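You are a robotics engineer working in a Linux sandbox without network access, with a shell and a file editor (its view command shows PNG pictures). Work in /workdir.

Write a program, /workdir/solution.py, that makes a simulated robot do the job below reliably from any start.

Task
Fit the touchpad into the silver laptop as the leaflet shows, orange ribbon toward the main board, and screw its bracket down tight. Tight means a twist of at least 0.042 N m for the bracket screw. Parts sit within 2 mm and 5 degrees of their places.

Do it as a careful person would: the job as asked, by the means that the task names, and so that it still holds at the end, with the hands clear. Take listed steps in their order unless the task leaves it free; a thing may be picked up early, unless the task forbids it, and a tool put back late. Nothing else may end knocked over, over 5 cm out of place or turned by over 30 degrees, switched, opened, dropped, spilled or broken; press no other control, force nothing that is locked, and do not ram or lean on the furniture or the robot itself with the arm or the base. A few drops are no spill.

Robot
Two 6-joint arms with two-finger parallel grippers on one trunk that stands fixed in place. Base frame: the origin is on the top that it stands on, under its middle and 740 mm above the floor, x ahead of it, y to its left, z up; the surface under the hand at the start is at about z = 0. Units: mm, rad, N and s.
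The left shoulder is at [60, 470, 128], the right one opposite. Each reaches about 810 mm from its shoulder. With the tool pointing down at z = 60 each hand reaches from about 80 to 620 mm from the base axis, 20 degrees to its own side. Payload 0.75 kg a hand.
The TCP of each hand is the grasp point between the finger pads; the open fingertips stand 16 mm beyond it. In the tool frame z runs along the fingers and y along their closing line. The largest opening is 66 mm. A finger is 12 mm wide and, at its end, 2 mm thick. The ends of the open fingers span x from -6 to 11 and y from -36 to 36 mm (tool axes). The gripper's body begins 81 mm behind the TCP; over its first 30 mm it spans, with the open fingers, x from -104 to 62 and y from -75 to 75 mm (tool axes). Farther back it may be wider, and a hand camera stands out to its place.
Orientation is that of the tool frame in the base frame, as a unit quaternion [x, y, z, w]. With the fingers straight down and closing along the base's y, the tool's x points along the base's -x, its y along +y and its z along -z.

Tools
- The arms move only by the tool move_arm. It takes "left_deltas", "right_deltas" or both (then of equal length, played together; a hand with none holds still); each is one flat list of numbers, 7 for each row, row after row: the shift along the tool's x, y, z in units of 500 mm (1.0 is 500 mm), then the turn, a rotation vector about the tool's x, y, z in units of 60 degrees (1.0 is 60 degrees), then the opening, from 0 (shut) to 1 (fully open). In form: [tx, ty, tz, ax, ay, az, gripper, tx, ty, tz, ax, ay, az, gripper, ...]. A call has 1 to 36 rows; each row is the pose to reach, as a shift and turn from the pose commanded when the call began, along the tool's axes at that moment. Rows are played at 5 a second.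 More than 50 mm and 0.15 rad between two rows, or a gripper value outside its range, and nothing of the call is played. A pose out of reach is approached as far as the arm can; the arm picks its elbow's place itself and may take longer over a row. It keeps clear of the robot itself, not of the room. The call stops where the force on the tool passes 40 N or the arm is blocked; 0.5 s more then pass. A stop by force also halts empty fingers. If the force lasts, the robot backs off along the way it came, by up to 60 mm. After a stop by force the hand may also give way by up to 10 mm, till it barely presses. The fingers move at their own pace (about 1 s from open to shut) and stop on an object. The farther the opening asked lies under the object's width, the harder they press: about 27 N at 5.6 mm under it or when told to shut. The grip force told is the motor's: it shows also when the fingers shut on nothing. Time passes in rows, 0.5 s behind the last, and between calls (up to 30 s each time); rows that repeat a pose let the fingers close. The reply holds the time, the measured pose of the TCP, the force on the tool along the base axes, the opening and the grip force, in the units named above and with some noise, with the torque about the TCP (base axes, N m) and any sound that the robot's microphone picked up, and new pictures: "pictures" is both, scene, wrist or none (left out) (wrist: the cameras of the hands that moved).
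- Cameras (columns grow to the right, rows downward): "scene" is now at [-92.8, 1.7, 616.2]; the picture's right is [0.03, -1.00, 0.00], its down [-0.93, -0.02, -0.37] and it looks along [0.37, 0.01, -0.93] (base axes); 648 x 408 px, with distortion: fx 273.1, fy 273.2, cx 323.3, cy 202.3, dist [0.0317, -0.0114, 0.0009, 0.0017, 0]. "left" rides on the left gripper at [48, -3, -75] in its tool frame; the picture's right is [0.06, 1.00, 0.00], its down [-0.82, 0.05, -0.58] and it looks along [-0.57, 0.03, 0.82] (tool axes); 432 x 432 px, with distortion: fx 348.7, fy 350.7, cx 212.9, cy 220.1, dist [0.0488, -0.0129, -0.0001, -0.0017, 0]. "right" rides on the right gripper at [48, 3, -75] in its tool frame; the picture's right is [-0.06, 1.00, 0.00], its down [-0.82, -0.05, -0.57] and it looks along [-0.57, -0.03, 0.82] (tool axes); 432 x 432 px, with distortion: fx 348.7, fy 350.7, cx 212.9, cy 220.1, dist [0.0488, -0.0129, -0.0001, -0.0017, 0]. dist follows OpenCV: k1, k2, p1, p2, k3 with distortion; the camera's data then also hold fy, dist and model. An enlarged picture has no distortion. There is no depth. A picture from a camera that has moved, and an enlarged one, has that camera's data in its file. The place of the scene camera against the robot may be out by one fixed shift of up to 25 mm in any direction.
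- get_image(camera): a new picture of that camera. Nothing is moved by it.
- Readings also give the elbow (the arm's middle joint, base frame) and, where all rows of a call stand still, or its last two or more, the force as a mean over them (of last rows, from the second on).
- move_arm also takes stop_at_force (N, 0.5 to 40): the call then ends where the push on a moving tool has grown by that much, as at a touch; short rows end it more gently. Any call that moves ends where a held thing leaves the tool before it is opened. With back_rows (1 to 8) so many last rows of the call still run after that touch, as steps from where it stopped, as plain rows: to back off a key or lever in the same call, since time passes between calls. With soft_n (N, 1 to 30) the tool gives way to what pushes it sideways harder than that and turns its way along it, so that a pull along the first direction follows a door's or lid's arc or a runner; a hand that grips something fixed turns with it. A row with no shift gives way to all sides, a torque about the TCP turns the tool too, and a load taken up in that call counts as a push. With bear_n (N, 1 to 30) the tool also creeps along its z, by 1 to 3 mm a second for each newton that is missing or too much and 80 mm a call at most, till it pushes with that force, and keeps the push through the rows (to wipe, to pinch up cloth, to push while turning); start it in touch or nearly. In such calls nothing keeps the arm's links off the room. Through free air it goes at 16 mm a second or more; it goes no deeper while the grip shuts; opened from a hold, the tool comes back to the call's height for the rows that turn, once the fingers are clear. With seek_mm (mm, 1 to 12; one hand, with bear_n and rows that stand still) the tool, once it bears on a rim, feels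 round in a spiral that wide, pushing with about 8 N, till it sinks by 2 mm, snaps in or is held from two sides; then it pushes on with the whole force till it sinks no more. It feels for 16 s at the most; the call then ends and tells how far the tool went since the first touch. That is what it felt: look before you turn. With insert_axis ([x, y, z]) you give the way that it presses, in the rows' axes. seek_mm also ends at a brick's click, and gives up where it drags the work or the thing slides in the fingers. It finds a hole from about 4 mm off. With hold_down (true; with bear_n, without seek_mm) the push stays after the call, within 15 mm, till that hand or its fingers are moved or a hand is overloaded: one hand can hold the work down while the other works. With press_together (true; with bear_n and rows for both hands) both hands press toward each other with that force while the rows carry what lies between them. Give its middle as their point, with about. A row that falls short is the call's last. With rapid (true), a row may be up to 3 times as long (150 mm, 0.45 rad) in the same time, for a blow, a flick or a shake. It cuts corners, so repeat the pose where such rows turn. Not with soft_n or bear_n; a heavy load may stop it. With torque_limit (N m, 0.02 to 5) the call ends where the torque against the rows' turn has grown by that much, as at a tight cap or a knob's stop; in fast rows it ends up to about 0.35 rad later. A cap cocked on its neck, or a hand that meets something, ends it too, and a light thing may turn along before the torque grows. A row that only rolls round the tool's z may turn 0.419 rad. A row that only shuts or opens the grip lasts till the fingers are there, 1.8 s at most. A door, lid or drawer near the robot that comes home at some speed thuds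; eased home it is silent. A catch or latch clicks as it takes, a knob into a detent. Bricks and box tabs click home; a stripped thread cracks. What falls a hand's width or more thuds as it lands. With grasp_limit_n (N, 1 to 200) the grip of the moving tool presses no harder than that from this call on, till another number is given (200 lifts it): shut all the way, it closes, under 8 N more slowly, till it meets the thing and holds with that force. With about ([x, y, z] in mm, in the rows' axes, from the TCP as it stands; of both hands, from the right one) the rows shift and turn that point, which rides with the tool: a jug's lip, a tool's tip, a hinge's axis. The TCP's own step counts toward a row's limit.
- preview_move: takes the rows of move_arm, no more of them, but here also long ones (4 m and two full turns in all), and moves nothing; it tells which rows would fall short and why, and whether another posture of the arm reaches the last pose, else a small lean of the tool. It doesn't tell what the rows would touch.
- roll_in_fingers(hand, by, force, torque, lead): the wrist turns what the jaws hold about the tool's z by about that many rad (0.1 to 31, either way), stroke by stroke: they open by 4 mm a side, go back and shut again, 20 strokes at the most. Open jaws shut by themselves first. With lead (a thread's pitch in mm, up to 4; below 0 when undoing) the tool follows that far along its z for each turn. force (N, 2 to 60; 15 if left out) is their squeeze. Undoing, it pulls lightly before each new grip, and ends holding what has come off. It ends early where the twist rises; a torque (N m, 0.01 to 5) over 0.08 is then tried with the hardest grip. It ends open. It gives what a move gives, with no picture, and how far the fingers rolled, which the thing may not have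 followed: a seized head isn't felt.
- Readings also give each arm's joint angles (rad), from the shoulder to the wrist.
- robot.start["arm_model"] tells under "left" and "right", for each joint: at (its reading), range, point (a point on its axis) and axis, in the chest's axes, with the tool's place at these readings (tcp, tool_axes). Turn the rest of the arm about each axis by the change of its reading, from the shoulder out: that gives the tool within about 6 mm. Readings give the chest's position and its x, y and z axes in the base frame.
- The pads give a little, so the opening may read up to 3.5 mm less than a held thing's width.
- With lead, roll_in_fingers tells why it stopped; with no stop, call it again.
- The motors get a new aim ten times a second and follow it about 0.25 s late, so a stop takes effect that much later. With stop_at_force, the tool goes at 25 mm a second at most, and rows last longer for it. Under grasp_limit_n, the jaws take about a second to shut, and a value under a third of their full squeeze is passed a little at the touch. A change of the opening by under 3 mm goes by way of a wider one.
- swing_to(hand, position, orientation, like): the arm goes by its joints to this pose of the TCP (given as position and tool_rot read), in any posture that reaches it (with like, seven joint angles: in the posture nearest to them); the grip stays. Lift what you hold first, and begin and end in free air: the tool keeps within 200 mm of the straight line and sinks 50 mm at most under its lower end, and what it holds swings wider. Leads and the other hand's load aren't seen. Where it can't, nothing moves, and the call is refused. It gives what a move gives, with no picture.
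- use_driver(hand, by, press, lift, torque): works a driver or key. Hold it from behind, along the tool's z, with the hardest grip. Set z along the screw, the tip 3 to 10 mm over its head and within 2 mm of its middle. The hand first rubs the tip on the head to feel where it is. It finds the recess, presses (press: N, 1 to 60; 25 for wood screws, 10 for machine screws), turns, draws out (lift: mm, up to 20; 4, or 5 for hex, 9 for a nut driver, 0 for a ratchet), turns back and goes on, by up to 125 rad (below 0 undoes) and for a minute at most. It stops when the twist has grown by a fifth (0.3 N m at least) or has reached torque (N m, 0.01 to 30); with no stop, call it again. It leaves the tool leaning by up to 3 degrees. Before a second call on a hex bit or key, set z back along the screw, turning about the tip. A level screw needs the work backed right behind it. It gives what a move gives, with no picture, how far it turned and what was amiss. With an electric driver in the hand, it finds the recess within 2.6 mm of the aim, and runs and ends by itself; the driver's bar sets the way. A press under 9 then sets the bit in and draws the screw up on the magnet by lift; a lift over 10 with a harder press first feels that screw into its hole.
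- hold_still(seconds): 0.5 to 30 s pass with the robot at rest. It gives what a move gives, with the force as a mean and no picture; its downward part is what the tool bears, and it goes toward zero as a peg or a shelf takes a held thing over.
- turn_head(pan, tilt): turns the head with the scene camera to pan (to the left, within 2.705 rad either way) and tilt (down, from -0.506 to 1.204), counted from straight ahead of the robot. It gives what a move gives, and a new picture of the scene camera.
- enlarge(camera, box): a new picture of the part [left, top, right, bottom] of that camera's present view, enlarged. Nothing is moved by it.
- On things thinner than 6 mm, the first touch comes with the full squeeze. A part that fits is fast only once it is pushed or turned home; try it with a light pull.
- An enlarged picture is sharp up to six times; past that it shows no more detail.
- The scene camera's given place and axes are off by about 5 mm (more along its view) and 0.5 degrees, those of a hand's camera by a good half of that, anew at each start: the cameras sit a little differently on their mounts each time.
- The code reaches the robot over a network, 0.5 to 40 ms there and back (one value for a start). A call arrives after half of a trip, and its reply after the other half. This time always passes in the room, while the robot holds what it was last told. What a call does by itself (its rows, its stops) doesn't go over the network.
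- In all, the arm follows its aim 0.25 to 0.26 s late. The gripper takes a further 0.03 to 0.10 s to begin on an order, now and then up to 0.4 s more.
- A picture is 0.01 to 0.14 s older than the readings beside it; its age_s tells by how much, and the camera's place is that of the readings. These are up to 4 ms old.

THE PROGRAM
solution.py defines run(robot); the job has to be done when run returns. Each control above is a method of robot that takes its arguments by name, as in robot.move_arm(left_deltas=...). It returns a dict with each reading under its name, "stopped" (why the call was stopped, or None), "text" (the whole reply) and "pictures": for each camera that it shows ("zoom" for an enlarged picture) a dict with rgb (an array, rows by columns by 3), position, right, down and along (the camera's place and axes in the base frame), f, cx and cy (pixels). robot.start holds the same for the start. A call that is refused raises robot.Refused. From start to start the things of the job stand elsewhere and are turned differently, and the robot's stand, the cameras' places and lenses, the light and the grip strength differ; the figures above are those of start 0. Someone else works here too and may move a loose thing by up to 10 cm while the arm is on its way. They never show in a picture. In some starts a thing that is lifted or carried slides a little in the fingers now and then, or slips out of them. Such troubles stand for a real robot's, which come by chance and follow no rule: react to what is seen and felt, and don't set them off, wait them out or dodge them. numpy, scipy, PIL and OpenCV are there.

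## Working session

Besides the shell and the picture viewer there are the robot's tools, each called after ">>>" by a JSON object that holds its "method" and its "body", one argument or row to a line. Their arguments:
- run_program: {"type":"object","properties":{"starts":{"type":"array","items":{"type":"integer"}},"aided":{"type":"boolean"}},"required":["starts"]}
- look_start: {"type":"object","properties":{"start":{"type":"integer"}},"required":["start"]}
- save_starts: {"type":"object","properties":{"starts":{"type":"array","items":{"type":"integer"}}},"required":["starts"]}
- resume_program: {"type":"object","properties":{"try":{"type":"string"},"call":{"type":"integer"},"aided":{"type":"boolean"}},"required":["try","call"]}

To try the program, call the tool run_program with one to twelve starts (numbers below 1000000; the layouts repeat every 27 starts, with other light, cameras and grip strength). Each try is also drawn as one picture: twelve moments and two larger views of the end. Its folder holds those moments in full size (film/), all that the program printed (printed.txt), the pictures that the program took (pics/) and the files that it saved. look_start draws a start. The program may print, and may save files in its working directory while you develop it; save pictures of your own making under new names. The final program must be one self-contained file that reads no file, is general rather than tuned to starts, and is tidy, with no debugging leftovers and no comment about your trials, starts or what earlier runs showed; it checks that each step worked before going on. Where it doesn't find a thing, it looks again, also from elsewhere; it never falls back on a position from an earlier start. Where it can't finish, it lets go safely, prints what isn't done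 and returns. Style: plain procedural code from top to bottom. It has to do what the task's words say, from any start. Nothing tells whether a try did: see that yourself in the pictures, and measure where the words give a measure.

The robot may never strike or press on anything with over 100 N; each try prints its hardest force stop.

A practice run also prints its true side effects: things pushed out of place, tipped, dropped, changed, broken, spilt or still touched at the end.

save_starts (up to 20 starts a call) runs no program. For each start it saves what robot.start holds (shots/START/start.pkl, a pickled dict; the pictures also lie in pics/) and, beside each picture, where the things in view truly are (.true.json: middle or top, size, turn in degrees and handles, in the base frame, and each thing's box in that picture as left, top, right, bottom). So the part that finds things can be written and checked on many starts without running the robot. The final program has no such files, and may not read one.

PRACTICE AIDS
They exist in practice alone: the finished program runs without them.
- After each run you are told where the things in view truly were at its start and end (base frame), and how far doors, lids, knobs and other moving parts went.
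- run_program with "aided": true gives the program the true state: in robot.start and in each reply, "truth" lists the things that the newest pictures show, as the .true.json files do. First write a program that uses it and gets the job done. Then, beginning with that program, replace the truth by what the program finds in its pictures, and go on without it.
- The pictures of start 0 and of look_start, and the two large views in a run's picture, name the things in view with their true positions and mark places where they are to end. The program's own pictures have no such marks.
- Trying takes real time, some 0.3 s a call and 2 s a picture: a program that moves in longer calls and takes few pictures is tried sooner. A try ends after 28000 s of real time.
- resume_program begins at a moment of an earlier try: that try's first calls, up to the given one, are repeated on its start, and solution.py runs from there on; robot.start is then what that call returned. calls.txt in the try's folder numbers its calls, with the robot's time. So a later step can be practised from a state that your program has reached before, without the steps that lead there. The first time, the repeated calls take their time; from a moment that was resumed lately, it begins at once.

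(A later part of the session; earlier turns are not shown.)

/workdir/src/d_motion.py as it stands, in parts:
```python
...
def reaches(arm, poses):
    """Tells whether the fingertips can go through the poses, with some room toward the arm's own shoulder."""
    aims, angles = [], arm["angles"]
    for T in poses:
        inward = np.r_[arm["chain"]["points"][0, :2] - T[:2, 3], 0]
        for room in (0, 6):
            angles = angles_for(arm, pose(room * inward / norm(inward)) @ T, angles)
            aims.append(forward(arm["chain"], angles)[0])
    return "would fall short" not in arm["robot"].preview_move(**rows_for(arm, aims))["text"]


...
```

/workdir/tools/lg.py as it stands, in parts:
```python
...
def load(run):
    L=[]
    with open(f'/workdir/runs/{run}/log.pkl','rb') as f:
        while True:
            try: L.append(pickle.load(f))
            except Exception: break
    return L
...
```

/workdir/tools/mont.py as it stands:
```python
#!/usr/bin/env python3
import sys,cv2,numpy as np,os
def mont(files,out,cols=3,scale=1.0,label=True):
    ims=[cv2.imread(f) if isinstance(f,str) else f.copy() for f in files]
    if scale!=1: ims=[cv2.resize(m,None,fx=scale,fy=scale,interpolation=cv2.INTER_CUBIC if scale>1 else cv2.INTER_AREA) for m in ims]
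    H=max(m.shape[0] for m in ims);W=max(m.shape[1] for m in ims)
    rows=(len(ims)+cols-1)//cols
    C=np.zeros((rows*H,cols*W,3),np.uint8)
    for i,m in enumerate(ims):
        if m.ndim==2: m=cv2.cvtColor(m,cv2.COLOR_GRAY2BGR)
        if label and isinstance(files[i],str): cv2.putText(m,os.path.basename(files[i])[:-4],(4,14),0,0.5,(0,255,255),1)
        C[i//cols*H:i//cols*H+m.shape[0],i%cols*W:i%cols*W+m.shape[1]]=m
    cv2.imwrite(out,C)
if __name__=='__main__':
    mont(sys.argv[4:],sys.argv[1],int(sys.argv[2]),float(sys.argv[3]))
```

```bash
cd /workdir; grep -n roll_in_fingers runs/015_start0/calls.txt runs/019_start0/calls.txt | cut -c1-220; for r in 015_start0 019_start0; do ls runs/$r | head -20 | tr '\n' ' '; echo; tail -n 12 runs/$r/printed.txt | cut -c1-400; tail -n 14 runs/$r/dbg.txt 2>/dev/null| cut -c1-400; done; ls runs/00[1-3]*/pics | head -30
```

```text
runs/015_start0/calls.txt:134:134 166.2 s roll_in_fingers
runs/015_start0/calls.txt:137:137 199.4 s roll_in_fingers
runs/019_start0/calls.txt:484:484 533.8 s roll_in_fingers
calls.txt dbg.txt film film.png log.pkl pics printed.txt solution.py views.pkl 
[102 108s] True [-0.05 -0.13 -0.09  0.21 -0.12 -0.01]
[103 109s] grip 0 5.9 27.2 [] [ 0.5 -4.1  0.3]
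[103 109s] [-0.71  0.07  0.76 -0.23  0.1  -0.09]
[106 111s] 5.9 [] [{'name': 'bracket screw', 'centre': [4.0, -191.0, 27.0], 'size': [7.0, 7.0, 8.0], 'yaw': -77.0, 'tilt': 0, 'foot_top_z': [23.0, 31.0]}]
[110 117s] held [ 0.42  0.   -4.06] [{'name': 'bracket screw', 'centre': [153.0, -29.0, 27.0], 'size': [7.0, 7.0, 8.0], 'yaw': -90.0, 'tilt': 1, 'foot_top_z': [23.0, 31.0]}]
[125 129s] True [-0.16  0.21 -1.25  0.09  0.    0.11]
[127 130s] 0 [ 0.02 -0.22  0.55  0.09 -0.02  0.01] [-0.6  1.2  3.9] [{'name': 'bracket screw', 'centre': [153.0, -28.0, 19.0], 'size': [7.0, 7.0, 8.0], 'yaw': -89.0, 'tilt': 2, 'foot_top_z': [14.0, 23.0]}]
[129 131s] -1.5 [-0.16 -0.19  1.96  0.01  0.03  0.06] [-1.4 -3.   3.3] [{'name': 'bracket screw', 'centre': [153.0, -28.0, 17.0], 'size': [7.0, 7.0, 8.0], 'yaw': -89.0, 'tilt': 0, 'foot_top_z': [13.0, 21.0]}]
[131 132s] -3 [-0.16 -0.19  1.96  0.01  0.03  0.06] [-0.1  0.2  7.1] [{'name': 'bracket screw', 'centre': [153.0, -28.0, 17.0], 'size': [7.0, 7.0, 8.0], 'yaw': -89.0, 'tilt': 0, 'foot_top_z': [13.0, 21.0]}]
[134 166s] roll ['fingers rolled: 3.56', 'strokes: 5', 'stopped: the arm has no room for the strokes'] [  0.19  -0.43   3.2    0.18   1.66 160.13] [ 2.4 10.2  0.1] 6.1
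[136 166s] [{'name': 'bracket screw', 'centre': [153.0, -28.0, 17.0], 'size': [7.0, 7.0, 8.0], 'yaw': 89.0, 'tilt': 0, 'foot_top_z': [13.0, 21.0]}]
[137 199s] roll ['fingers rolled: 0.035', 'strokes: 3', 'stopped: the arm has no room for the strokes'] [   0.27    0.1     3.33   -0.56   -2.69 -168.94] [-0.6 -1.2 -0.4] 6.3
[139 199s] [{'name': 'bracket screw', 'centre': [153.0, -28.0, 17.0], 'size': [7.0, 7.0, 8.0], 'yaw': 92.0, 'tilt': 0, 'foot_top_z': [13.0, 21.0]}]
[141 201s] [{'name': 'bracket screw', 'centre': [153.0, -28.0, 17.0], 'size': [7.0, 7.0, 8.0], 'yaw': 92.0, 'tilt': 0, 'foot_top_z': [13.0, 21.0]}]
calls.txt dbg.txt film film.png log.pkl pics printed.txt solution.py views.pkl 
[233 344s] turn 0.41 0.08 [ 3.47 -1.45  1.29] -0.26 [-1.1 -4.5 -0.5] 0.0 0.0 18.7 ['stopped in row 4 (right hand): the held thing left the tool;'] [(-108.0, 14.0)]
[242 356s] turn 0.41 0.09 [-1.4  -1.06  2.11] -0.26 [ 0.  -0.8  1.7] -0.02 5.5 26.9 [] [(-108.0, 14.0)]
[255 371s] turn 0.41 0.1 [-0.03 -1.6   1.18] -0.26 [-0.7  1.   0.7] 0.06 5.3 26.6 [] [(-115.0, 14.0)]
[262 382s] turn 0.41 0.12 [ 0.03 -1.7   1.18] -0.26 [1.2 2.8 0.7] 0.02 5.3 27.1 [] [(-116.0, 14.0)]
[268 392s] turn 0.41 0.15 [ 2.61 -1.18  1.22] -0.26 [-0.7 -8.8  1.5] 0.06 0.0 19.3 [] [(-116.0, 14.0)]
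[298 419s] turn 0.41 0.15 [-1.31  2.08  1.86] -1.89 [ 0.5 -2.8  0.6] 0.02 0.0 20.5 ['stopped in row 1 (right hand): the held thing left the tool;'] [(-116.0, 14.0)]
[308 427s] turn 0.2 0.05 [1.13 2.34 1.01] -1.4 [-0.8 -4.1 -0.4] 0.03 0.0 20.9 ['stopped in row 4 (right hand): the held thing left the tool;'] [(-116.0, 14.0)]
[327 442s] turn 0.2 0.06 [-0.53  1.71  1.48] -1.7 [ 0.2 -0.6  0.2] 0.01 0.0 21.5 ['stopped in row 3 (right hand): the held thing left the tool;'] [(-116.0, 14.0)]
[335 449s] turn 0.2 0.07 [0.25 2.79 2.31] -1.6 [ 0.  -2.5 -0.5] 0.04 0.0 21.7 ['stopped in row 4 (right hand): the held thing left the tool;'] [(-114.0, 14.0)]
[342 456s] turn 0.41 0.07 [-0.08 -1.98  0.97] -0.25 [0.5 1.6 0.2] 0.05 5.3 26.9 [] [(-115.0, 14.0)]
[353 470s] turn 0.41 0.08 [ 3.02 -1.42  1.23] -0.27 [-1.4 -5.5 -0.7] 0.02 0.0 19.0 ['stopped in row 4 (right hand): the held thing left the tool;'] [(-112.0, 14.0)]
[382 496s] row 1 steps farther than a row can; nothing moved
[403 512s] row 1 steps farther than a row can; nothing moved
[410 534s] roll [1.88 9.03 1.38] -0.04 [-0.4 -2.8  2.2] 0.01 0.0 21.4 ['fingers rolled: 1.326', 'strokes: 2', 'stopped: the grip shut on nothing'] [(-92.0, 14.0)]
000_left.json
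000_left.png
000_right.json
000_right.png
000_scene.json
000_scene.png
```

```bash
cd /workdir; head -n 24 runs/019_start0/dbg.txt | cut -c1-200; for r in 016 017 018 020; do echo == $r; head -n 14 runs/${r}_start0/dbg.txt | cut -c1-180; done
```

```text
[143 234s] free 0.02 [-0.03 -1.23  0.7 ] -0.26 [ 2.2  5.3 -0.1] 0.0 11.8 0.0 [] [(-34.0, 14.0)]
[155 248s] free 0.03 [-1.5  -0.65  1.62] -0.26 [-0.1  3.  -1.3] 0.02 11.8 0.1 [] [(-34.0, 14.0)]
[173 266s] free 0.04 [-0.23 -0.69  1.16] -0.26 [ 2.6  9.1 -2.3] -0.06 11.8 0.1 [] [(-34.0, 14.0)]
[179 276s] turn 0.41 0.03 [ 0.44 -1.51  1.39] -0.73 [ 0.2 -4.5 -0.5] -0.02 5.5 27.1 ['stopped in row 4 (right hand): the torque grew by the amount'] [(-95.0, 14.0)]
[188 287s] turn 0.41 0.04 [-0.17 -1.75  1.46] -0.26 [ 0.2  0.8 -0.8] 0.05 5.5 26.9 [] [(-110.0, 14.0)]
[200 302s] turn 0.41 0.05 [ 0.13 -1.85  1.3 ] -0.27 [ 1.   6.3 -1. ] 0.03 5.3 27.1 [] [(-112.0, 14.0)]
[213 317s] turn 0.41 0.06 [4.27 1.42 1.18] -0.26 [ 0.2 -3.6  3. ] -0.03 0.0 18.7 [] [(-107.0, 14.0)]
[222 329s] turn 0.41 0.07 [-0.7  -1.72  1.26] -0.26 [-0.5 -5.4  3.1] 0.02 5.3 27.9 [] [(-112.0, 14.0)]
[233 344s] turn 0.41 0.08 [ 3.47 -1.45  1.29] -0.26 [-1.1 -4.5 -0.5] 0.0 0.0 18.7 ['stopped in row 4 (right hand): the held thing left the tool;'] [(-108.0, 14.0)]
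[242 356s] turn 0.41 0.09 [-1.4  -1.06  2.11] -0.26 [ 0.  -0.8  1.7] -0.02 5.5 26.9 [] [(-108.0, 14.0)]
[255 371s] turn 0.41 0.1 [-0.03 -1.6   1.18] -0.26 [-0.7  1.   0.7] 0.06 5.3 26.6 [] [(-115.0, 14.0)]
[262 382s] turn 0.41 0.12 [ 0.03 -1.7   1.18] -0.26 [1.2 2.8 0.7] 0.02 5.3 27.1 [] [(-116.0, 14.0)]
[268 392s] turn 0.41 0.15 [ 2.61 -1.18  1.22] -0.26 [-0.7 -8.8  1.5] 0.06 0.0 19.3 [] [(-116.0, 14.0)]
[298 419s] turn 0.41 0.15 [-1.31  2.08  1.86] -1.89 [ 0.5 -2.8  0.6] 0.02 0.0 20.5 ['stopped in row 1 (right hand): the held thing left the tool;'] [(-116.0, 14.0)]
[308 427s] turn 0.2 0.05 [1.13 2.34 1.01] -1.4 [-0.8 -4.1 -0.4] 0.03 0.0 20.9 ['stopped in row 4 (right hand): the held thing left the tool;'] [(-116.0, 14.0)]
[327 442s] turn 0.2 0.06 [-0.53  1.71  1.48] -1.7 [ 0.2 -0.6  0.2] 0.01 0.0 21.5 ['stopped in row 3 (right hand): the held thing left the tool;'] [(-116.0, 14.0)]
[335 449s] turn 0.2 0.07 [0.25 2.79 2.31] -1.6 [ 0.  -2.5 -0.5] 0.04 0.0 21.7 ['stopped in row 4 (right hand): the held thing left the tool;'] [(-114.0, 14.0)]
[342 456s] turn 0.41 0.07 [-0.08 -1.98  0.97] -0.25 [0.5 1.6 0.2] 0.05 5.3 26.9 [] [(-115.0, 14.0)]
[353 470s] turn 0.41 0.08 [ 3.02 -1.42  1.23] -0.27 [-1.4 -5.5 -0.7] 0.02 0.0 19.0 ['stopped in row 4 (right hand): the held thing left the tool;'] [(-112.0, 14.0)]
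[382 496s] row 1 steps farther than a row can; nothing moved
[403 512s] row 1 steps farther than a row can; nothing moved
[410 534s] roll [1.88 9.03 1.38] -0.04 [-0.4 -2.8  2.2] 0.01 0.0 21.4 ['fingers rolled: 1.326', 'strokes: 2', 'stopped: the grip shut on nothing'] [(-92.0, 14.0)]
== 016
[134 132s] (-58, -14.05) 1 every row is in reach
[135 132s] (-58, -14.05) -1 every row is in reach
[136 132s] (58, 14.05) 1 every row is in reach
[137 132s] (58, 14.05) -1 every row is in reach
[138 132s] (-58, 14.05) 1 every row is in reach
[139 132s] (-58, 14.05) -1 every row is in reach
[140 132s] (58, -14.05) 1 every row is in reach
[141 132s] (58, -14.05) -1 every row is in reach
[142 134s] back [1.09 0.47 0.75] -1.47 [-0.3  0.2  1.5] -0.04 13.9 0.0 [] [(-89.0, 17.0)]
[144 136s] turn8 [ 0.13 -0.2   0.48] 0.91 [-0.7  0.   0.6] 0.02 6.3 8.8 [] [(140.0, 17.0)]
[147 139s]    back [1.94 3.68 0.62] -1.47 [ 2.  -0.7  1.5] 0.0 14.2 0.5 [] [(140.0, 17.0)]
[148 142s] turn8 [ 1.31 -2.1   0.54] 0.83 [ 0.2 -1.3  3. ] 0.99 5.9 7.9 [] [(37.0, 17.0)]
[151 145s]    back [0.67 0.25 0.36] -0.38 [0.4 2.2 1.7] -0.06 14.1 0.0 [] [(33.0, 17.0)]
[152 147s] turn8 [-0.86 -0.47  0.5 ] 2.0 [-0.1  4.5 -0.3] -0.02 6.3 9.3 [] [(-95.0, 17.0)]
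== 017
[140 228s]   at [ 0.26 -0.29  1.07] -1.5 [-0.2  0.  -2.7] -0.04 11.8 0.1 [] [(-34.0, 14.0)]
[142 237s] turn 8 0.02 [-0.19 -1.29  1.99] -0.3 [-1.   0.4  0.4] -0.02 6.1 8.3 [] [(-54.0, 14.0)]
[147 243s]   at [-0.44 -0.42  1.44] -1.48 [ 0.7  4.6 -1.9] -0.01 12.2 0.1 [] [(-54.0, 14.0)]
[149 253s] turn 8 0.03 [ 0.56 -1.48  1.84] -0.28 [-0.6 -0.1 -0.4] -0.03 5.9 8.3 [] [(-71.0, 14.0)]
[157 262s]   at [-0.47 -0.09  1.37] -1.49 [ 2.5  8.  -1.6] 0.0 12.0 0.2 [] [(-71.0, 14.0)]
[159 273s] turn 8 0.04 [ 1.41 -2.01  1.86] -0.29 [0.4 5.9 0. ] -0.01 6.1 7.1 [] [(-71.0, 14.0)]
[166 281s]   at [ 0.21 -0.39  1.14] -1.5 [0.7 2.6 3.3] 0.02 12.0 0.0 [] [(-71.0, 14.0)]
[168 288s] turn 200 0.03 [ 0.86 -1.33  1.03] -0.89 [-1.5 -4.3 -0.5] 0.01 5.3 27.2 ['stopped in row 17 (right hand): the torque grew by the amount asked; the commanded pose is now t
[176 296s]   at [ 0.29 -0.48  1.22] -1.49 [-1.3 -6.5  1.1] -0.06 12.3 0.0 [] [(-98.0, 14.0)]
[178 307s] turn 200 0.04 [-0.83 -2.2   1.08] -0.29 [-1.6 -6.8 -0.5] 0.05 5.3 27.1 [] [(-112.0, 14.0)]
[183 314s]   at [-0.32 -0.22  1.4 ] -1.5 [ 1.4  6.1 -1. ] 0.0 12.3 0.1 [] [(-112.0, 14.0)]
[185 326s] turn 200 0.05 [ 0.56 -1.3   1.38] -0.3 [-0.8 -2.3 -0.5] 0.03 5.3 27.1 [] [(-114.0, 14.0)]
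[190 332s]   at [-0.53 -0.32  1.51] -1.48 [0.4 4.  1.6] 0.0 12.3 0.0 [] [(-114.0, 14.0)]
[192 345s] turn 200 0.06 [ 0.4  -1.55  1.11] -0.29 [0.7 0.4 0.7] 0.07 5.3 26.7 [] [(-117.0, 14.0)]
== 018
== 020
[153 240s] at [ 256.8   173.17   84.34 -159.27   83.75    0.59] -0.07 [ 4.6  3.5 -0.6] 0.04 40.3 0.0 [] [(-34.0, [153.0, -30.0, 14.0])] [{'name': 'small screwdriver', 'centre': [32
[154 241s] grip 0 17.7 26.9 [] [5.1 4.2 0.4]
[155 241s] gripped [256.55 172.89  84.35 159.33 -83.74  -0.67] -0.07 [5.1 4.2 0.4] -0.02 17.7 26.9 [] [(-34.0, [153.0, -30.0, 14.0])] [{'name': 'small screwdriver', 'centre': [324.
[157 244s] lifted [256.81 171.89 141.35 159.07 -83.73  -0.11] -0.06 [ 0.3  0.4 -6. ] 0.04 17.7 26.6 [] [(-34.0, [153.0, -30.0, 14.0])] [{'name': 'small screwdriver', 'centre': [324
[187 268s] over [  0.67   0.56 101.52 179.89   0.23  -0.04] -0.29 [2.3 3.5 2.7] 0.02 17.7 27.3 [] [(-34.0, [153.0, -30.0, 14.0])] [{'name': 'small screwdriver', 'centre': [153.0, -head: cannot open 'runs/018_start0/dbg.txt' for reading: No such file or directory
```

```bash
cd /workdir; grep -c bear_n runs/*/solution.py | grep -v ':0'; grep -h bear_n runs/02[0-4]*/solution.py | sort | uniq | cut -c1-200; for r in 021 022 023; do echo == $r; tail -n 16 runs/${r}_start0/dbg.txt | cut -c1-200; done
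```

```text
runs/009_start3/solution.py:1
runs/010_start3/solution.py:1
runs/011_start0/solution.py:1
runs/011_start3/solution.py:1
runs/012_start0/solution.py:1
runs/013_start0/solution.py:1
runs/013_start3/solution.py:1
runs/014_start0/solution.py:1
runs/014_start3/solution.py:1
runs/015_start0/solution.py:1
runs/015_start3/solution.py:1
runs/016_start0/solution.py:1
runs/017_start0/solution.py:1
runs/018_start0/solution.py:1
runs/019_start0/solution.py:1
runs/020_start0/solution.py:1
runs/021_start0/solution.py:1
runs/022_start0/solution.py:1
runs/023_start0/solution.py:1
runs/024_start0/solution.py:1
runs/025_start1/solution.py:1
runs/025_start12/solution.py:1
runs/025_start13/solution.py:1
runs/025_start17/solution.py:1
runs/025_start21/solution.py:1
runs/025_start26/solution.py:1
    if not whole or "bear_n" in options:
== 021
[140 273s] over [   1.07    0.28   97.37 -180.     -0.19    0.36] -0.28 [-1.8 -7.8 -1.4] -0.03 17.7 27.3 [] [(-34.0, [153.0, -30.0, 14.0], 0), (-30.0, [153.0, -31.0, 92.0], 0), (-90.0, [207.0, 29.0, 1
[142 297s] driven 0.03 [  -3.66  -21.27   84.91 -142.9    82.12   11.06] 1.03 [-1.2  7.3  5.7] -0.15 17.7 26.9 ['turned: 0.052', 'stopped: the twist has grown'] [(-87.0, [153.0, -30.0, 14.0], 0), (-88
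[142 297s] ['stopped', 'text', 't', 'left_position', 'left_tool_rot', 'left_wrist_force', 'left_moment', 'left_gripper_width', 'left_gripper_force', 'left_joint angles', 'left_elbow', 'right_position'
[150 306s] over [   0.14    0.28   96.21 -179.72   -1.05    0.11] -0.29 [ 0.8  6.1 -1.3] -0.01 17.7 27.1 [] [(-60.0, [153.0, -30.0, 14.0], 0), (-27.0, [153.0, -31.0, 92.0], 3), (-90.0, [208.0, 29.0, 1
[152 328s] driven 0.06 [  -1.96   -7.01   81.51 -148.39   69.03   27.97] 0.97 [-1.1  3.5  5. ] -0.11 17.7 27.4 ['turned: 0.733', 'stopped: the bit has left its recess'] [(-60.0, [153.0, -30.0, 14.0], 
[152 328s] ['stopped', 'text', 't', 'left_position', 'left_tool_rot', 'left_wrist_force', 'left_moment', 'left_gripper_width', 'left_gripper_force', 'left_joint angles', 'left_elbow', 'right_position'
[158 335s] over [  0.58   1.35  98.65 179.96  -0.3   -0.47] -0.28 [0.3 3.  3.4] -0.01 17.7 27.1 [] [(-60.0, [153.0, -30.0, 14.0], 0), (-27.0, [154.0, -35.0, 95.0], 10), (-90.0, [208.0, 29.0, 10.0], 0)
[160 347s] driven 0.06 [   1.18   -3.2    81.15 -158.02   48.47   30.42] 0.65 [-1.3  5.7  3.2] -0.05 17.7 27.0 ['turned: 0.559', 'stopped: the bit has left its recess'] [(-60.0, [153.0, -30.0, 14.0], 
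[160 347s] ['stopped', 'text', 't', 'left_position', 'left_tool_rot', 'left_wrist_force', 'left_moment', 'left_gripper_width', 'left_gripper_force', 'left_joint angles', 'left_elbow', 'right_position'
[166 353s] over [  0.89   0.98  97.94 179.61  -0.08  -0.25] -0.29 [ 0.1 -0.4 -5.4] -0.01 17.7 27.3 [] [(-60.0, [153.0, -30.0, 14.0], 0), (-26.0, [153.0, -34.0, 95.0], 8), (-90.0, [208.0, 29.0, 10.0], 
[168 368s] driven 0.09 [   5.93   -1.35   68.49 -158.77   48.84   25.53] 0.62 [ 0.4  0.  -5.4] 0.1 17.7 27.0 ['turned: 0.297', 'stopped: the bit has slid off the head'] [(-60.0, [153.0, -30.0, 14.0], 
[168 368s] ['stopped', 'text', 't', 'left_position', 'left_tool_rot', 'left_wrist_force', 'left_moment', 'left_gripper_width', 'left_gripper_force', 'left_joint angles', 'left_elbow', 'right_position'
== 022
[141 276s] over [0.13 0.8  8.74] 0.29 -1.29 [ 1.6  8.4 -1.5] 0.0 [] [(-34.0, [153.0, -30.0, 14.0], 0), (27.0, [153.0, -30.0, 91.0], 0)]
[142 277s] z 3 [-1.12  0.65  6.58] 0.32 -1.28 [-0.3 -1.9 -0.1] -0.01 [] [(-34.0, [153.0, -30.0, 14.0], 0), (27.0, [154.0, -30.0, 89.0], 0)]
[143 278s] z 1 [0.9  0.24 5.13] 0.16 -1.28 [-0.4 -4.1  0.1] 0.05 [] [(-34.0, [153.0, -30.0, 14.0], 0), (27.0, [153.0, -31.0, 88.0], 0)]
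[144 279s] z 0 [0.1  0.29 3.93] 0.09 -1.28 [0.5 3.8 3. ] 0.02 [] [(-34.0, [153.0, -30.0, 14.0], 0), (27.0, [153.0, -30.0, 87.0], 0)]
[145 279s] z -1 [-0.41 -1.07  3.86] 0.22 -1.28 [ 2.  9. -1.] 0.0 [] [(-34.0, [153.0, -30.0, 14.0], 0), (27.0, [152.0, -30.0, 87.0], 0)]
[146 280s] z -2 [-0.3  -0.36  3.95] 0.1 -1.28 [ 1.3  2.6 -0.9] -0.01 [] [(-34.0, [153.0, -30.0, 14.0], 0), (27.0, [153.0, -30.0, 87.0], 0)]
[147 281s] z -3 [-0.61 -0.13  2.65] 0.13 -1.28 [ 0.4 -0.7  3.4] -0.02 [] [(-34.0, [153.0, -30.0, 14.0], 0), (27.0, [153.0, -30.0, 85.0], 0)]
[151 283s] turn [-0.92 -0.4   2.44] 0.17 -0.99 [ 0.3 -2.2  2. ] 0.02 [] [(-34.0, [153.0, -30.0, 14.0], 0), (11.0, [152.0, -30.0, 85.0], 0)]
[153 284s] turn [-0.88 -0.38  2.34] 0.17 -0.69 [-1.2 -2.5  3.7] 0.05 [] [(-44.0, [153.0, -30.0, 14.0], 0), (-7.0, [152.0, -30.0, 85.0], 0)]
[155 285s] turn [-0.85 -0.47  2.31] 0.13 -0.39 [-1.3 -4.5  3. ] 0.03 [] [(-60.0, [153.0, -30.0, 14.0], 0), (-24.0, [152.0, -30.0, 85.0], 0)]
[157 286s] turn [-0.76 -0.47  2.31] 0.13 -0.09 [1.1 1.8 5.5] 0.05 [] [(-73.0, [153.0, -30.0, 14.0], 0), (-41.0, [152.0, -30.0, 85.0], 0)]
[159 288s] turn [-0.77 -0.5   2.31] 0.08 0.21 [0.4 2.3 5.8] 0.05 [] [(-79.0, [153.0, -30.0, 14.0], 0), (-58.0, [152.0, -30.0, 85.0], 0)]
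== 023
[163 297s] turn 0.02 [-0.45  0.1   0.83] 0.17 -0.34 [-0.7 -0.2 -0.1] 0.03 ['stopped in row 3 (right hand): the torque grew by '] [(-116.0, [153.0, -30.0, 14.0], 0), (-26.0, [153.0, -30.0, 84.0], 1)]
[165 298s] turn 0.03 [-0.39  0.2   0.82] 0.21 -0.21 [-0.4 -1.5 -1.3] 0.01 ['stopped in row 3 (right hand): the torque grew by '] [(-120.0, [153.0, -30.0, 14.0], 0), (-34.0, [153.0, -30.0, 84.0], 0)]
[167 299s] turn 0.04 [-0.42  0.09  0.83] 0.21 -0.14 [-0.3 -0.6 -0.8] 0.04 ['stopped in row 3 (right hand): the torque grew by '] [(-126.0, [153.0, -30.0, 14.0], 0), (-38.0, [153.0, -30.0, 84.0], 0)]
[169 300s] turn 0.05 [-0.44 -0.05  0.72] 0.25 -0.03 [ 0.1 -1.2 -0.7] 0.01 ['stopped in row 3 (right hand): the torque grew by '] [(-130.0, [153.0, -30.0, 14.0], 0), (-44.0, [153.0, -30.0, 84.0], 0)]
[171 301s] turn 0.06 [-0.44 -0.3   0.72] 0.29 0.06 [-1.  -0.6 -0.4] -0.03 ['stopped in row 3 (right hand): the torque grew by '] [(-136.0, [153.0, -30.0, 14.0], 0), (-48.0, [152.0, -30.0, 84.0], 0)]
[173 302s] turn 0.07 [-0.54 -0.52  1.  ] 0.39 0.16 [ 0.1 -0.2 -0.1] 0.03 ['stopped in row 3 (right hand): the torque grew by '] [(-141.0, [153.0, -30.0, 14.0], 0), (-52.0, [152.0, -30.0, 84.0], 0)]
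[175 304s] turn 0.08 [-0.74 -0.58  0.98] 0.42 0.29 [1.1 0.  0.1] 0.04 ['stopped in row 3 (right hand): the torque grew by '] [(-147.0, [153.0, -30.0, 14.0], 0), (-58.0, [152.0, -30.0, 84.0], 0)]
[177 305s] turn 0.11 [-0.72 -0.54  0.98] 0.49 0.43 [ 0.7 -1.3 -0.6] 0.03 ['stopped in row 3 (right hand): the torque grew by '] [(-152.0, [153.0, -30.0, 14.0], 0), (-63.0, [152.0, -30.0, 84.0], 0)]
[179 306s] turn 0.14 [-0.79 -0.71  0.98] 0.55 0.56 [-0.8 -2.  -0.2] 0.02 ['stopped in row 3 (right hand): the torque grew by '] [(-154.0, [153.0, -30.0, 14.0], 0), (-66.0, [152.0, -30.0, 84.0], 1)]
[181 307s] turn 0.17 [-0.64 -0.54  0.97] 0.61 0.83 [ 1.3  0.  -0.6] 0.2 [] [(-155.0, [153.0, -30.0, 14.0], 0), (-72.0, [152.0, -30.0, 84.0], 0)]
[183 308s] turn 0.17 [-0.54 -0.81  0.76] 0.67 1.13 [0.  3.2 1.1] 0.18 [] [(-157.0, [153.0, -30.0, 14.0], 0), (-74.0, [152.0, -30.0, 84.0], 0)]
[185 310s] turn 0.17 [-0.86 -1.9   0.86] 0.7 1.43 [1.1 2.7 1.6] 0.19 [] [(-158.0, [153.0, -30.0, 14.0], 0), (-75.0, [153.0, -30.0, 84.0], 0)]
[187 311s] turn 0.17 [-1.28 -2.26  0.87] 0.63 1.74 [0.2 3.6 1.4] 0.1 [] [(-160.0, [153.0, -30.0, 14.0], 0), (-77.0, [153.0, -31.0, 84.0], 1)]
[189 312s] turn 0.17 [-2.04 -2.71  0.93] 0.61 2.04 [-0.6  1.5  1.1] 0.09 [] [(-160.0, [153.0, -30.0, 14.0], 0), (-77.0, [154.0, -32.0, 84.0], 2)]
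[191 313s] turn 0.17 [-2.41 -2.54  1.13] 0.7 2.34 [-0.1  0.7 -1. ] 0.19 [] [(-162.0, [153.0, -30.0, 14.0], 0), (-78.0, [154.0, -34.0, 84.0], 4)]
[193 314s] turn 0.17 [-2.32 -1.34  1.05] 0.7 2.65 [-0.8 -1.7 -2.6] 0.14 [] [(-162.0, [153.0, -30.0, 14.0], 0), (-78.0, [153.0, -37.0, 83.0], 6)]
```

```bash
cd /workdir; cat tools/lg.py; python3 - <<'E'
from tools.lg import *
import numpy as np
np.set_printoptions(suppress=True,precision=2,linewidth=200)
L=load('034_start12')
P=[l for l in L if l['what']=='preview_move']
print(len(P))
seen=set()
for l in P[-16:]:
    print(l['n'],l['text'][:420].replace('\n',' | '))
l=P[-1]; print(l['job']['rack']['pose'][:3,3], l['job']['rack']['screws'], l['arms']['right']['offset'], l['arms']['right']['chain'])
E
grep -h 'grasp screw rack' runs/03[0-4]*/dbg.txt | tail -40 | cut -c1-100
```

```text
import pickle,sys,os,glob,numpy as np,cv2
sys.path.insert(0,'/workdir/tools')
from mont import mont
from plot import plot
from scipy.spatial.transform import Rotation as Rot
np.set_printoptions(suppress=True,linewidth=200,precision=3)
def load(run):
    L=[]
    with open(f'/workdir/runs/{run}/log.pkl','rb') as f:
        while True:
            try: L.append(pickle.load(f))
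            except Exception: break
    return L
def pics(L,tag=None,cam=None):
    out=[]
    for i,l in enumerate(L):
        if 'zoom' in l['pictures'] and (tag is None or l['tag']==tag) and (cam is None or l['what']=='zoom '+cam):
            p=dict(l['pictures']['zoom']); p['state']=l['state']; p['cam']=l['what'][5:]; p['i']=i; p['tag']=l['tag']; p['cmd']=l.get('cmd'); out.append(p)
    return out
def bgr(p): return np.ascontiguousarray(p['rgb'][:,:,::-1])
57
323 right hand would fall short: row 3, 4, 5, 6 (row 3: the arm would meet the robot's body; short by 21.0 mm and 0.0 rad; no clear posture reaches the last pose from here; it does with the tool turned by [-0.506, 0.105, -0.017] rad about the base axes)
324 right hand would fall short: row 5, 6 (row 5: the arm would meet the robot's body; short by 35.0 mm and 0.0 rad; no clear posture reaches the last pose from here; it does with the tool turned by [-0.524, -0.052, -0.017] rad about the base axes)
325 right hand would fall short: row 5, 6 (row 5: the arm would meet the robot's body; short by 35.0 mm and 0.0 rad; no clear posture reaches the last pose from here; it does with the tool turned by [-0.262, 0.0, 0.0] rad about the base axes)
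326 right hand would fall short: row 6 (row 6: the arm would meet the robot's body; short by 5.0 mm and 0.0 rad; no clear posture reaches the last pose from here; it does with the tool turned by [-0.087, -0.244, 0.0] rad about the base axes)
327 right hand would fall short: row 5, 6 (row 5: the arm would meet the robot's body; short by 20.0 mm and 0.0 rad; no clear posture reaches the last pose from here; it does with the tool turned by [-0.262, -0.017, 0.0] rad about the base axes)
328 right hand would fall short: row 5, 6 (row 5: the arm would meet the robot's body; short by 35.0 mm and 0.0 rad; no clear posture reaches the last pose from here; it does with the tool turned by [-0.349, -0.384, -0.017] rad about the base axes)
329 right hand would fall short: row 3, 4, 5, 6 (row 3: the arm would meet the robot's body; short by 13.0 mm and 0.0 rad; no clear posture reaches the last pose from here; it does with the tool turned by [-0.489, 0.175, 0.0] rad about the base axes)
330 right hand would fall short: row 4, 5, 6 (row 4: the arm would meet the robot's body; short by 7.0 mm and 0.0 rad; no clear posture reaches the last pose from here; it does with the tool turned by [-0.489, 0.192, 0.0] rad about the base axes)
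331 right hand would fall short: row 3, 4, 5, 6 (row 3: the arm would meet the robot's body; short by 25.0 mm and 0.0 rad; no clear posture reaches the last pose from here; it does with the tool turned by [-0.524, -0.035, -0.017] rad about the base axes)
332 right hand would fall short: row 3, 4, 5, 6 (row 3: the arm would meet the robot's body; short by 24.0 mm and 0.0 rad; no clear posture reaches the last pose from here; it does with the tool turned by [-0.524, -0.017, -0.017] rad about the base axes)
333 right hand would fall short: row 3, 4, 5, 6 (row 3: the arm would meet the robot's body; short by 17.0 mm and 0.0 rad; no clear posture reaches the last pose from here; it does with the tool turned by [-0.506, 0.157, 0.0] rad about the base axes)
334 right hand would fall short: row 3, 4, 5, 6 (row 3: the arm would meet the robot's body; short by 15.0 mm and 0.0 rad; no clear posture reaches the last pose from here; it does with the tool turned by [-0.489, 0.192, 0.0] rad about the base axes)
335 right hand would fall short: row 3, 4, 5, 6 (row 3: the arm would meet the robot's body; short by 15.0 mm and 0.0 rad; no clear posture reaches the last pose from here; it does with the tool turned by [-0.454, 0.244, 0.0] rad about the base axes)
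336 right hand would fall short: row 3, 4, 5, 6 (row 3: the arm would meet the robot's body; short by 21.0 mm and 0.0 rad; no clear posture reaches the last pose from here; it does with the tool turned by [-0.506, 0.105, -0.017] rad about the base axes)
337 right hand would fall short: row 5, 6 (row 5: the arm would meet the robot's body; short by 35.0 mm and 0.0 rad; no clear posture reaches the last pose from here; it does with the tool turned by [-0.524, -0.052, -0.017] rad about the base axes)
338 right hand would fall short: row 5, 6 (row 5: the arm would meet the robot's body; short by 35.0 mm and 0.0 rad; no clear posture reaches the last pose from here; it does with the tool turned by [-0.262, 0.0, 0.0] rad about the base axes)
[ 120.13 -282.83    9.12] [48.300000000000004] [ 0.    0.01 -0.01  0.01  0.01 -0.07 -0.    0.   21.02  9.41 -1.1 ] {'at': array([ 0.85, -0.07,  1.31, -0.  ,  1.92,  0.85]), 'points': array([[  60. , -470. ,   80. ],
       [  60. , -470. ,  128. ],
       [  84.7, -441.6,  431.6],
       [ 208.8, -299. ,  496.8],
       [ 270.8, -227.7,  529.5],
       [ 269.9, -228.7,  424.7]]), 'axes': array([[ 0.  ,  0.  ,  1.  ],
       [-0.75,  0.66,  0.  ],
       [-0.75,  0.66,  0.  ],
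       [ 0.62,  0.71,  0.33],
       [-0.75,  0.66, -0.  ],
       [-0.01, -0.01, -1.  ]]), 'tool': array([[  -1.  ,   -0.  ,   -0.01,  269.2 ],
       [  -0.  ,    1.  ,   -0.01, -229.7 ],
       [   0.01,   -0.01,   -1.  ,  329.7 ],
       [   0.  ,    0.  ,    0.  ,    1.  ]]), 'range': array([[-3.05,  3.05],
       [-1.82,  1.22],
       [ 0.03,  3.11],
       [-3.05,  3.05],
       [-1.83,  2.2 ],
       [-3.05,  3.05]])}
[110 102s] grasp screw rack [  -4.04 -180.36   14.87] -0.1 0.0
[137 156s] grasp screw rack [   1.52 -210.14   12.83] -0.11 0.0
[163 210s] grasp screw rack [   9.   -242.02   13.04] -0.11 0.0
[111 101s] grasp screw rack [ 126.8  -269.83   14.87] 0.16 0.0
[119 108s] grasp screw rack [  -2.23 -181.58   13.87] 0.75 0.0
[105 96s] grasp screw rack [ 137.8  -241.35   13.87] -0.64 0.0
[107 98s] grasp screw rack [  -3.93 -181.09   14.35] -0.1 0.0
[167 146s] grasp screw rack [ 126.3  -270.51   14.35] 0.15 0.0
[110 102s] grasp screw rack [  -3.88 -181.17   14.35] -0.11 0.0
[168 236s] grasp screw rack [   2.16 -211.64   13.76] -0.1 0.0
[215 313s] grasp screw rack [   9.85 -241.81   14.15] -0.11 0.0
[270 398s] grasp screw rack [  17.3  -272.24   14.76] -0.11 0.0
[115 104s] grasp screw rack [ 126.32 -270.52   14.35] 0.16 0.0
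[171 208s] grasp screw rack [ 139.83 -237.71   14.53] 0.15 0.0
[212 277s] grasp screw rack [ 113.78 -296.49   14.56] 0.18 0.0
```

```bash
cd /workdir; python3 - <<'E'
from tools.lg import *
import json
L=load('034_start12')
P=[l for l in L if l['what']=='preview_move']
for l in P[5:18]:
    print(l['n'],l['text'][28:150].replace('\n',' | '))
# screw distances from the right shoulder in all layouts
for s in range(27):
    T=json.load(open(glob.glob(f'shots/{s}/**/*scene*.true.json',recursive=True)[0]))
    T=T if isinstance(T,list) else T.get('things',T)
    S=[t for t in T if 'screw' in t['name'] and 'driver' not in t['name'] and 'rack' not in t['name']]
    k='centre' if S and 'centre' in S[0] else 'middle'
    d=sorted((round(float(np.hypot(t[k][0]-60,t[k][1]+470))),t[k][:2]) for t in S)
    if d and d[0][0]<200: print(s,d[:2])
E
```

```text
287  row 6 (row 6: the arm would meet the robot's body; short by 5.0 mm and 0.0 rad; no clear posture reaches the last pose fr
288  row 5, 6 (row 5: the arm would meet the robot's body; short by 20.0 mm and 0.0 rad; no clear posture reaches the last pos
289  row 5, 6 (row 5: the arm would meet the robot's body; short by 35.0 mm and 0.0 rad; no clear posture reaches the last pos
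290  row 3, 4, 5, 6 (row 3: the arm would meet the robot's body; short by 13.0 mm and 0.0 rad; no clear posture reaches the la
291  row 4, 5, 6 (row 4: the arm would meet the robot's body; short by 7.0 mm and 0.0 rad; no clear posture reaches the last p
292  row 3, 4, 5, 6 (row 3: the arm would meet the robot's body; short by 25.0 mm and 0.0 rad; no clear posture reaches the la
293  row 3, 4, 5, 6 (row 3: the arm would meet the robot's body; short by 24.0 mm and 0.0 rad; no clear posture reaches the la
294  row 3, 4, 5, 6 (row 3: the arm would meet the robot's body; short by 17.0 mm and 0.0 rad; no clear posture reaches the la
295  row 3, 4, 5, 6 (row 3: the arm would meet the robot's body; short by 15.0 mm and 0.0 rad; no clear posture reaches the la
296  row 3, 4, 5, 6 (row 3: the arm would meet the robot's body; short by 15.0 mm and 0.0 rad; no clear posture reaches the la
297  row 3, 4, 5, 6 (row 3: the arm would meet the robot's body; short by 21.0 mm and 0.0 rad; no clear posture reaches the la
298  row 5, 6 (row 5: the arm would meet the robot's body; short by 35.0 mm and 0.0 rad; no clear posture reaches the last pos
299  row 5, 6 (row 5: the arm would meet the robot's body; short by 35.0 mm and 0.0 rad; no clear posture reaches the last pos
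```

```bash
cd /workdir; python3 - <<'E'
from tools.lg import *
import json
L=load('034_start12')
P=[l for l in L if l['what']=='preview_move']
for l in P[:6]:
    print(l['n'],l['text'][:150].replace('\n',' | '))
f=glob.glob(f'shots/12/**/*scene*.true.json',recursive=True)[0]
T=json.load(open(f)); print(type(T)); print([ (t['name'],t.get('centre'),t.get('yaw')) for t in (T if isinstance(T,list) else T['things'])])
for s in range(27):
    T=json.load(open(glob.glob(f'shots/{s}/**/*scene*.true.json',recursive=True)[0]))
    T=T if isinstance(T,list) else T.get('things',T)
    S=[t for t in T if t['name'].endswith('screw')]
    d=sorted((round(float(np.hypot(t['centre'][0]-60,t['centre'][1]+470))),t['centre'][:2]) for t in S)
    print(s,d[0][0],d[-1][0],end=' | ')
E
```

```text
33 every row is in reach
71 every row is in reach
115 every row is in reach
171 every row is in reach
212 every row is in reach
287 right hand would fall short: row 6 (row 6: the arm would meet the robot's body; short by 5.0 mm and 0.0 rad; no clear posture reaches the last pose fr
<class 'dict'>
[('green touchpad', [304.0, 349.0, 14.0], -111.0), ('touchpad bracket', [222.0, 386.0, 16.0], -116.0), ('leaflet', [466.0, -65.0, 133.0], -88.0), ('small screwdriver', [213.0, -288.0, 76.0], -100.0), ('silver laptop', [208.0, 30.0, 10.0], -90.0), ('screwdriver stand', [212.0, -287.0, 23.0], -100.0), ('parts board', [263.0, 368.0, 6.0], -114.0), ('screw rack', [100.0, -294.0, 7.0], -113.0), ('mug', [520.0, 430.0, 48.0], 60.0), ('duct tape', [530.0, -390.0, 24.0], -90.0)]Traceback (most recent call last):
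  File "<stdin>", line 14, in <module>
IndexError: list index out of range
```

```bash
cd /workdir; python3 - <<'E'
from tools.lg import *
import json
for s in range(27):
    T=json.load(open(glob.glob(f'shots/{s}/**/*scene*.true.json',recursive=True)[0]))['things']
    r=[t for t in T if t['name']=='screw rack']
    if not r: print(s,'none'); continue
    r=r[0]; a=np.radians(r['yaw'])
    P=[np.array(r['centre'][:2])+k*32.2*np.array([np.cos(a),np.sin(a)]) for k in (-1.5,-.5,.5,1.5)]
    d=sorted((round(float(np.hypot(p[0]-60,p[1]+470)))) for p in P)
    print(s,r['centre'][:2],r['yaw'],d[:2],end=' | ')
E
```

```text
0 [14.0, -237.0] -77.0 [189, 221] | 1 [165.0, -234.0] -96.0 [213, 243] | 2 [44.0, -226.0] -99.0 [198, 229] | 3 [87.0, -260.0] -62.0 [175, 199] | 4 [101.0, -243.0] -65.0 [193, 218] | 5 [56.0, -257.0] -85.0 [165, 197] | 6 [39.0, -210.0] -94.0 [213, 245] | 7 [14.0, -232.0] -89.0 [195, 227] | 8 [146.0, -264.0] -51.0 [205, 216] | 9 [135.0, -255.0] -71.0 [192, 215] | 10 [40.0, -134.0] -97.0 [289, 321] | 11 [22.0, -252.0] -63.0 [176, 206] | 12 [100.0, -294.0] -113.0 [133, 165] | 13 [95.0, -284.0] -84.0 [144, 174] | 14 [154.0, -303.0] -86.0 [154, 178] | 15 [120.0, -258.0] -74.0 [181, 207] | 16 [171.0, -243.0] -85.0 [213, 239] | 17 [28.0, -129.0] -117.0 [303, 329] | 18 [175.0, -215.0] -95.0 [235, 265] | 19 [10.0, -238.0] -78.0 [189, 221] | 20 [95.0, -285.0] -81.0 [144, 173] | 21 [79.0, -252.0] -62.0 [180, 206] | 22 [172.0, -268.0] -93.0 [189, 217] | 23 [104.0, -273.0] -91.0 [155, 186] | 24 [66.0, -240.0] -92.0 [182, 214] | 25 [83.0, -272.0] -71.0 [157, 185] | 26 [115.0, -295.0] -102.0 [135, 167] | 
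```

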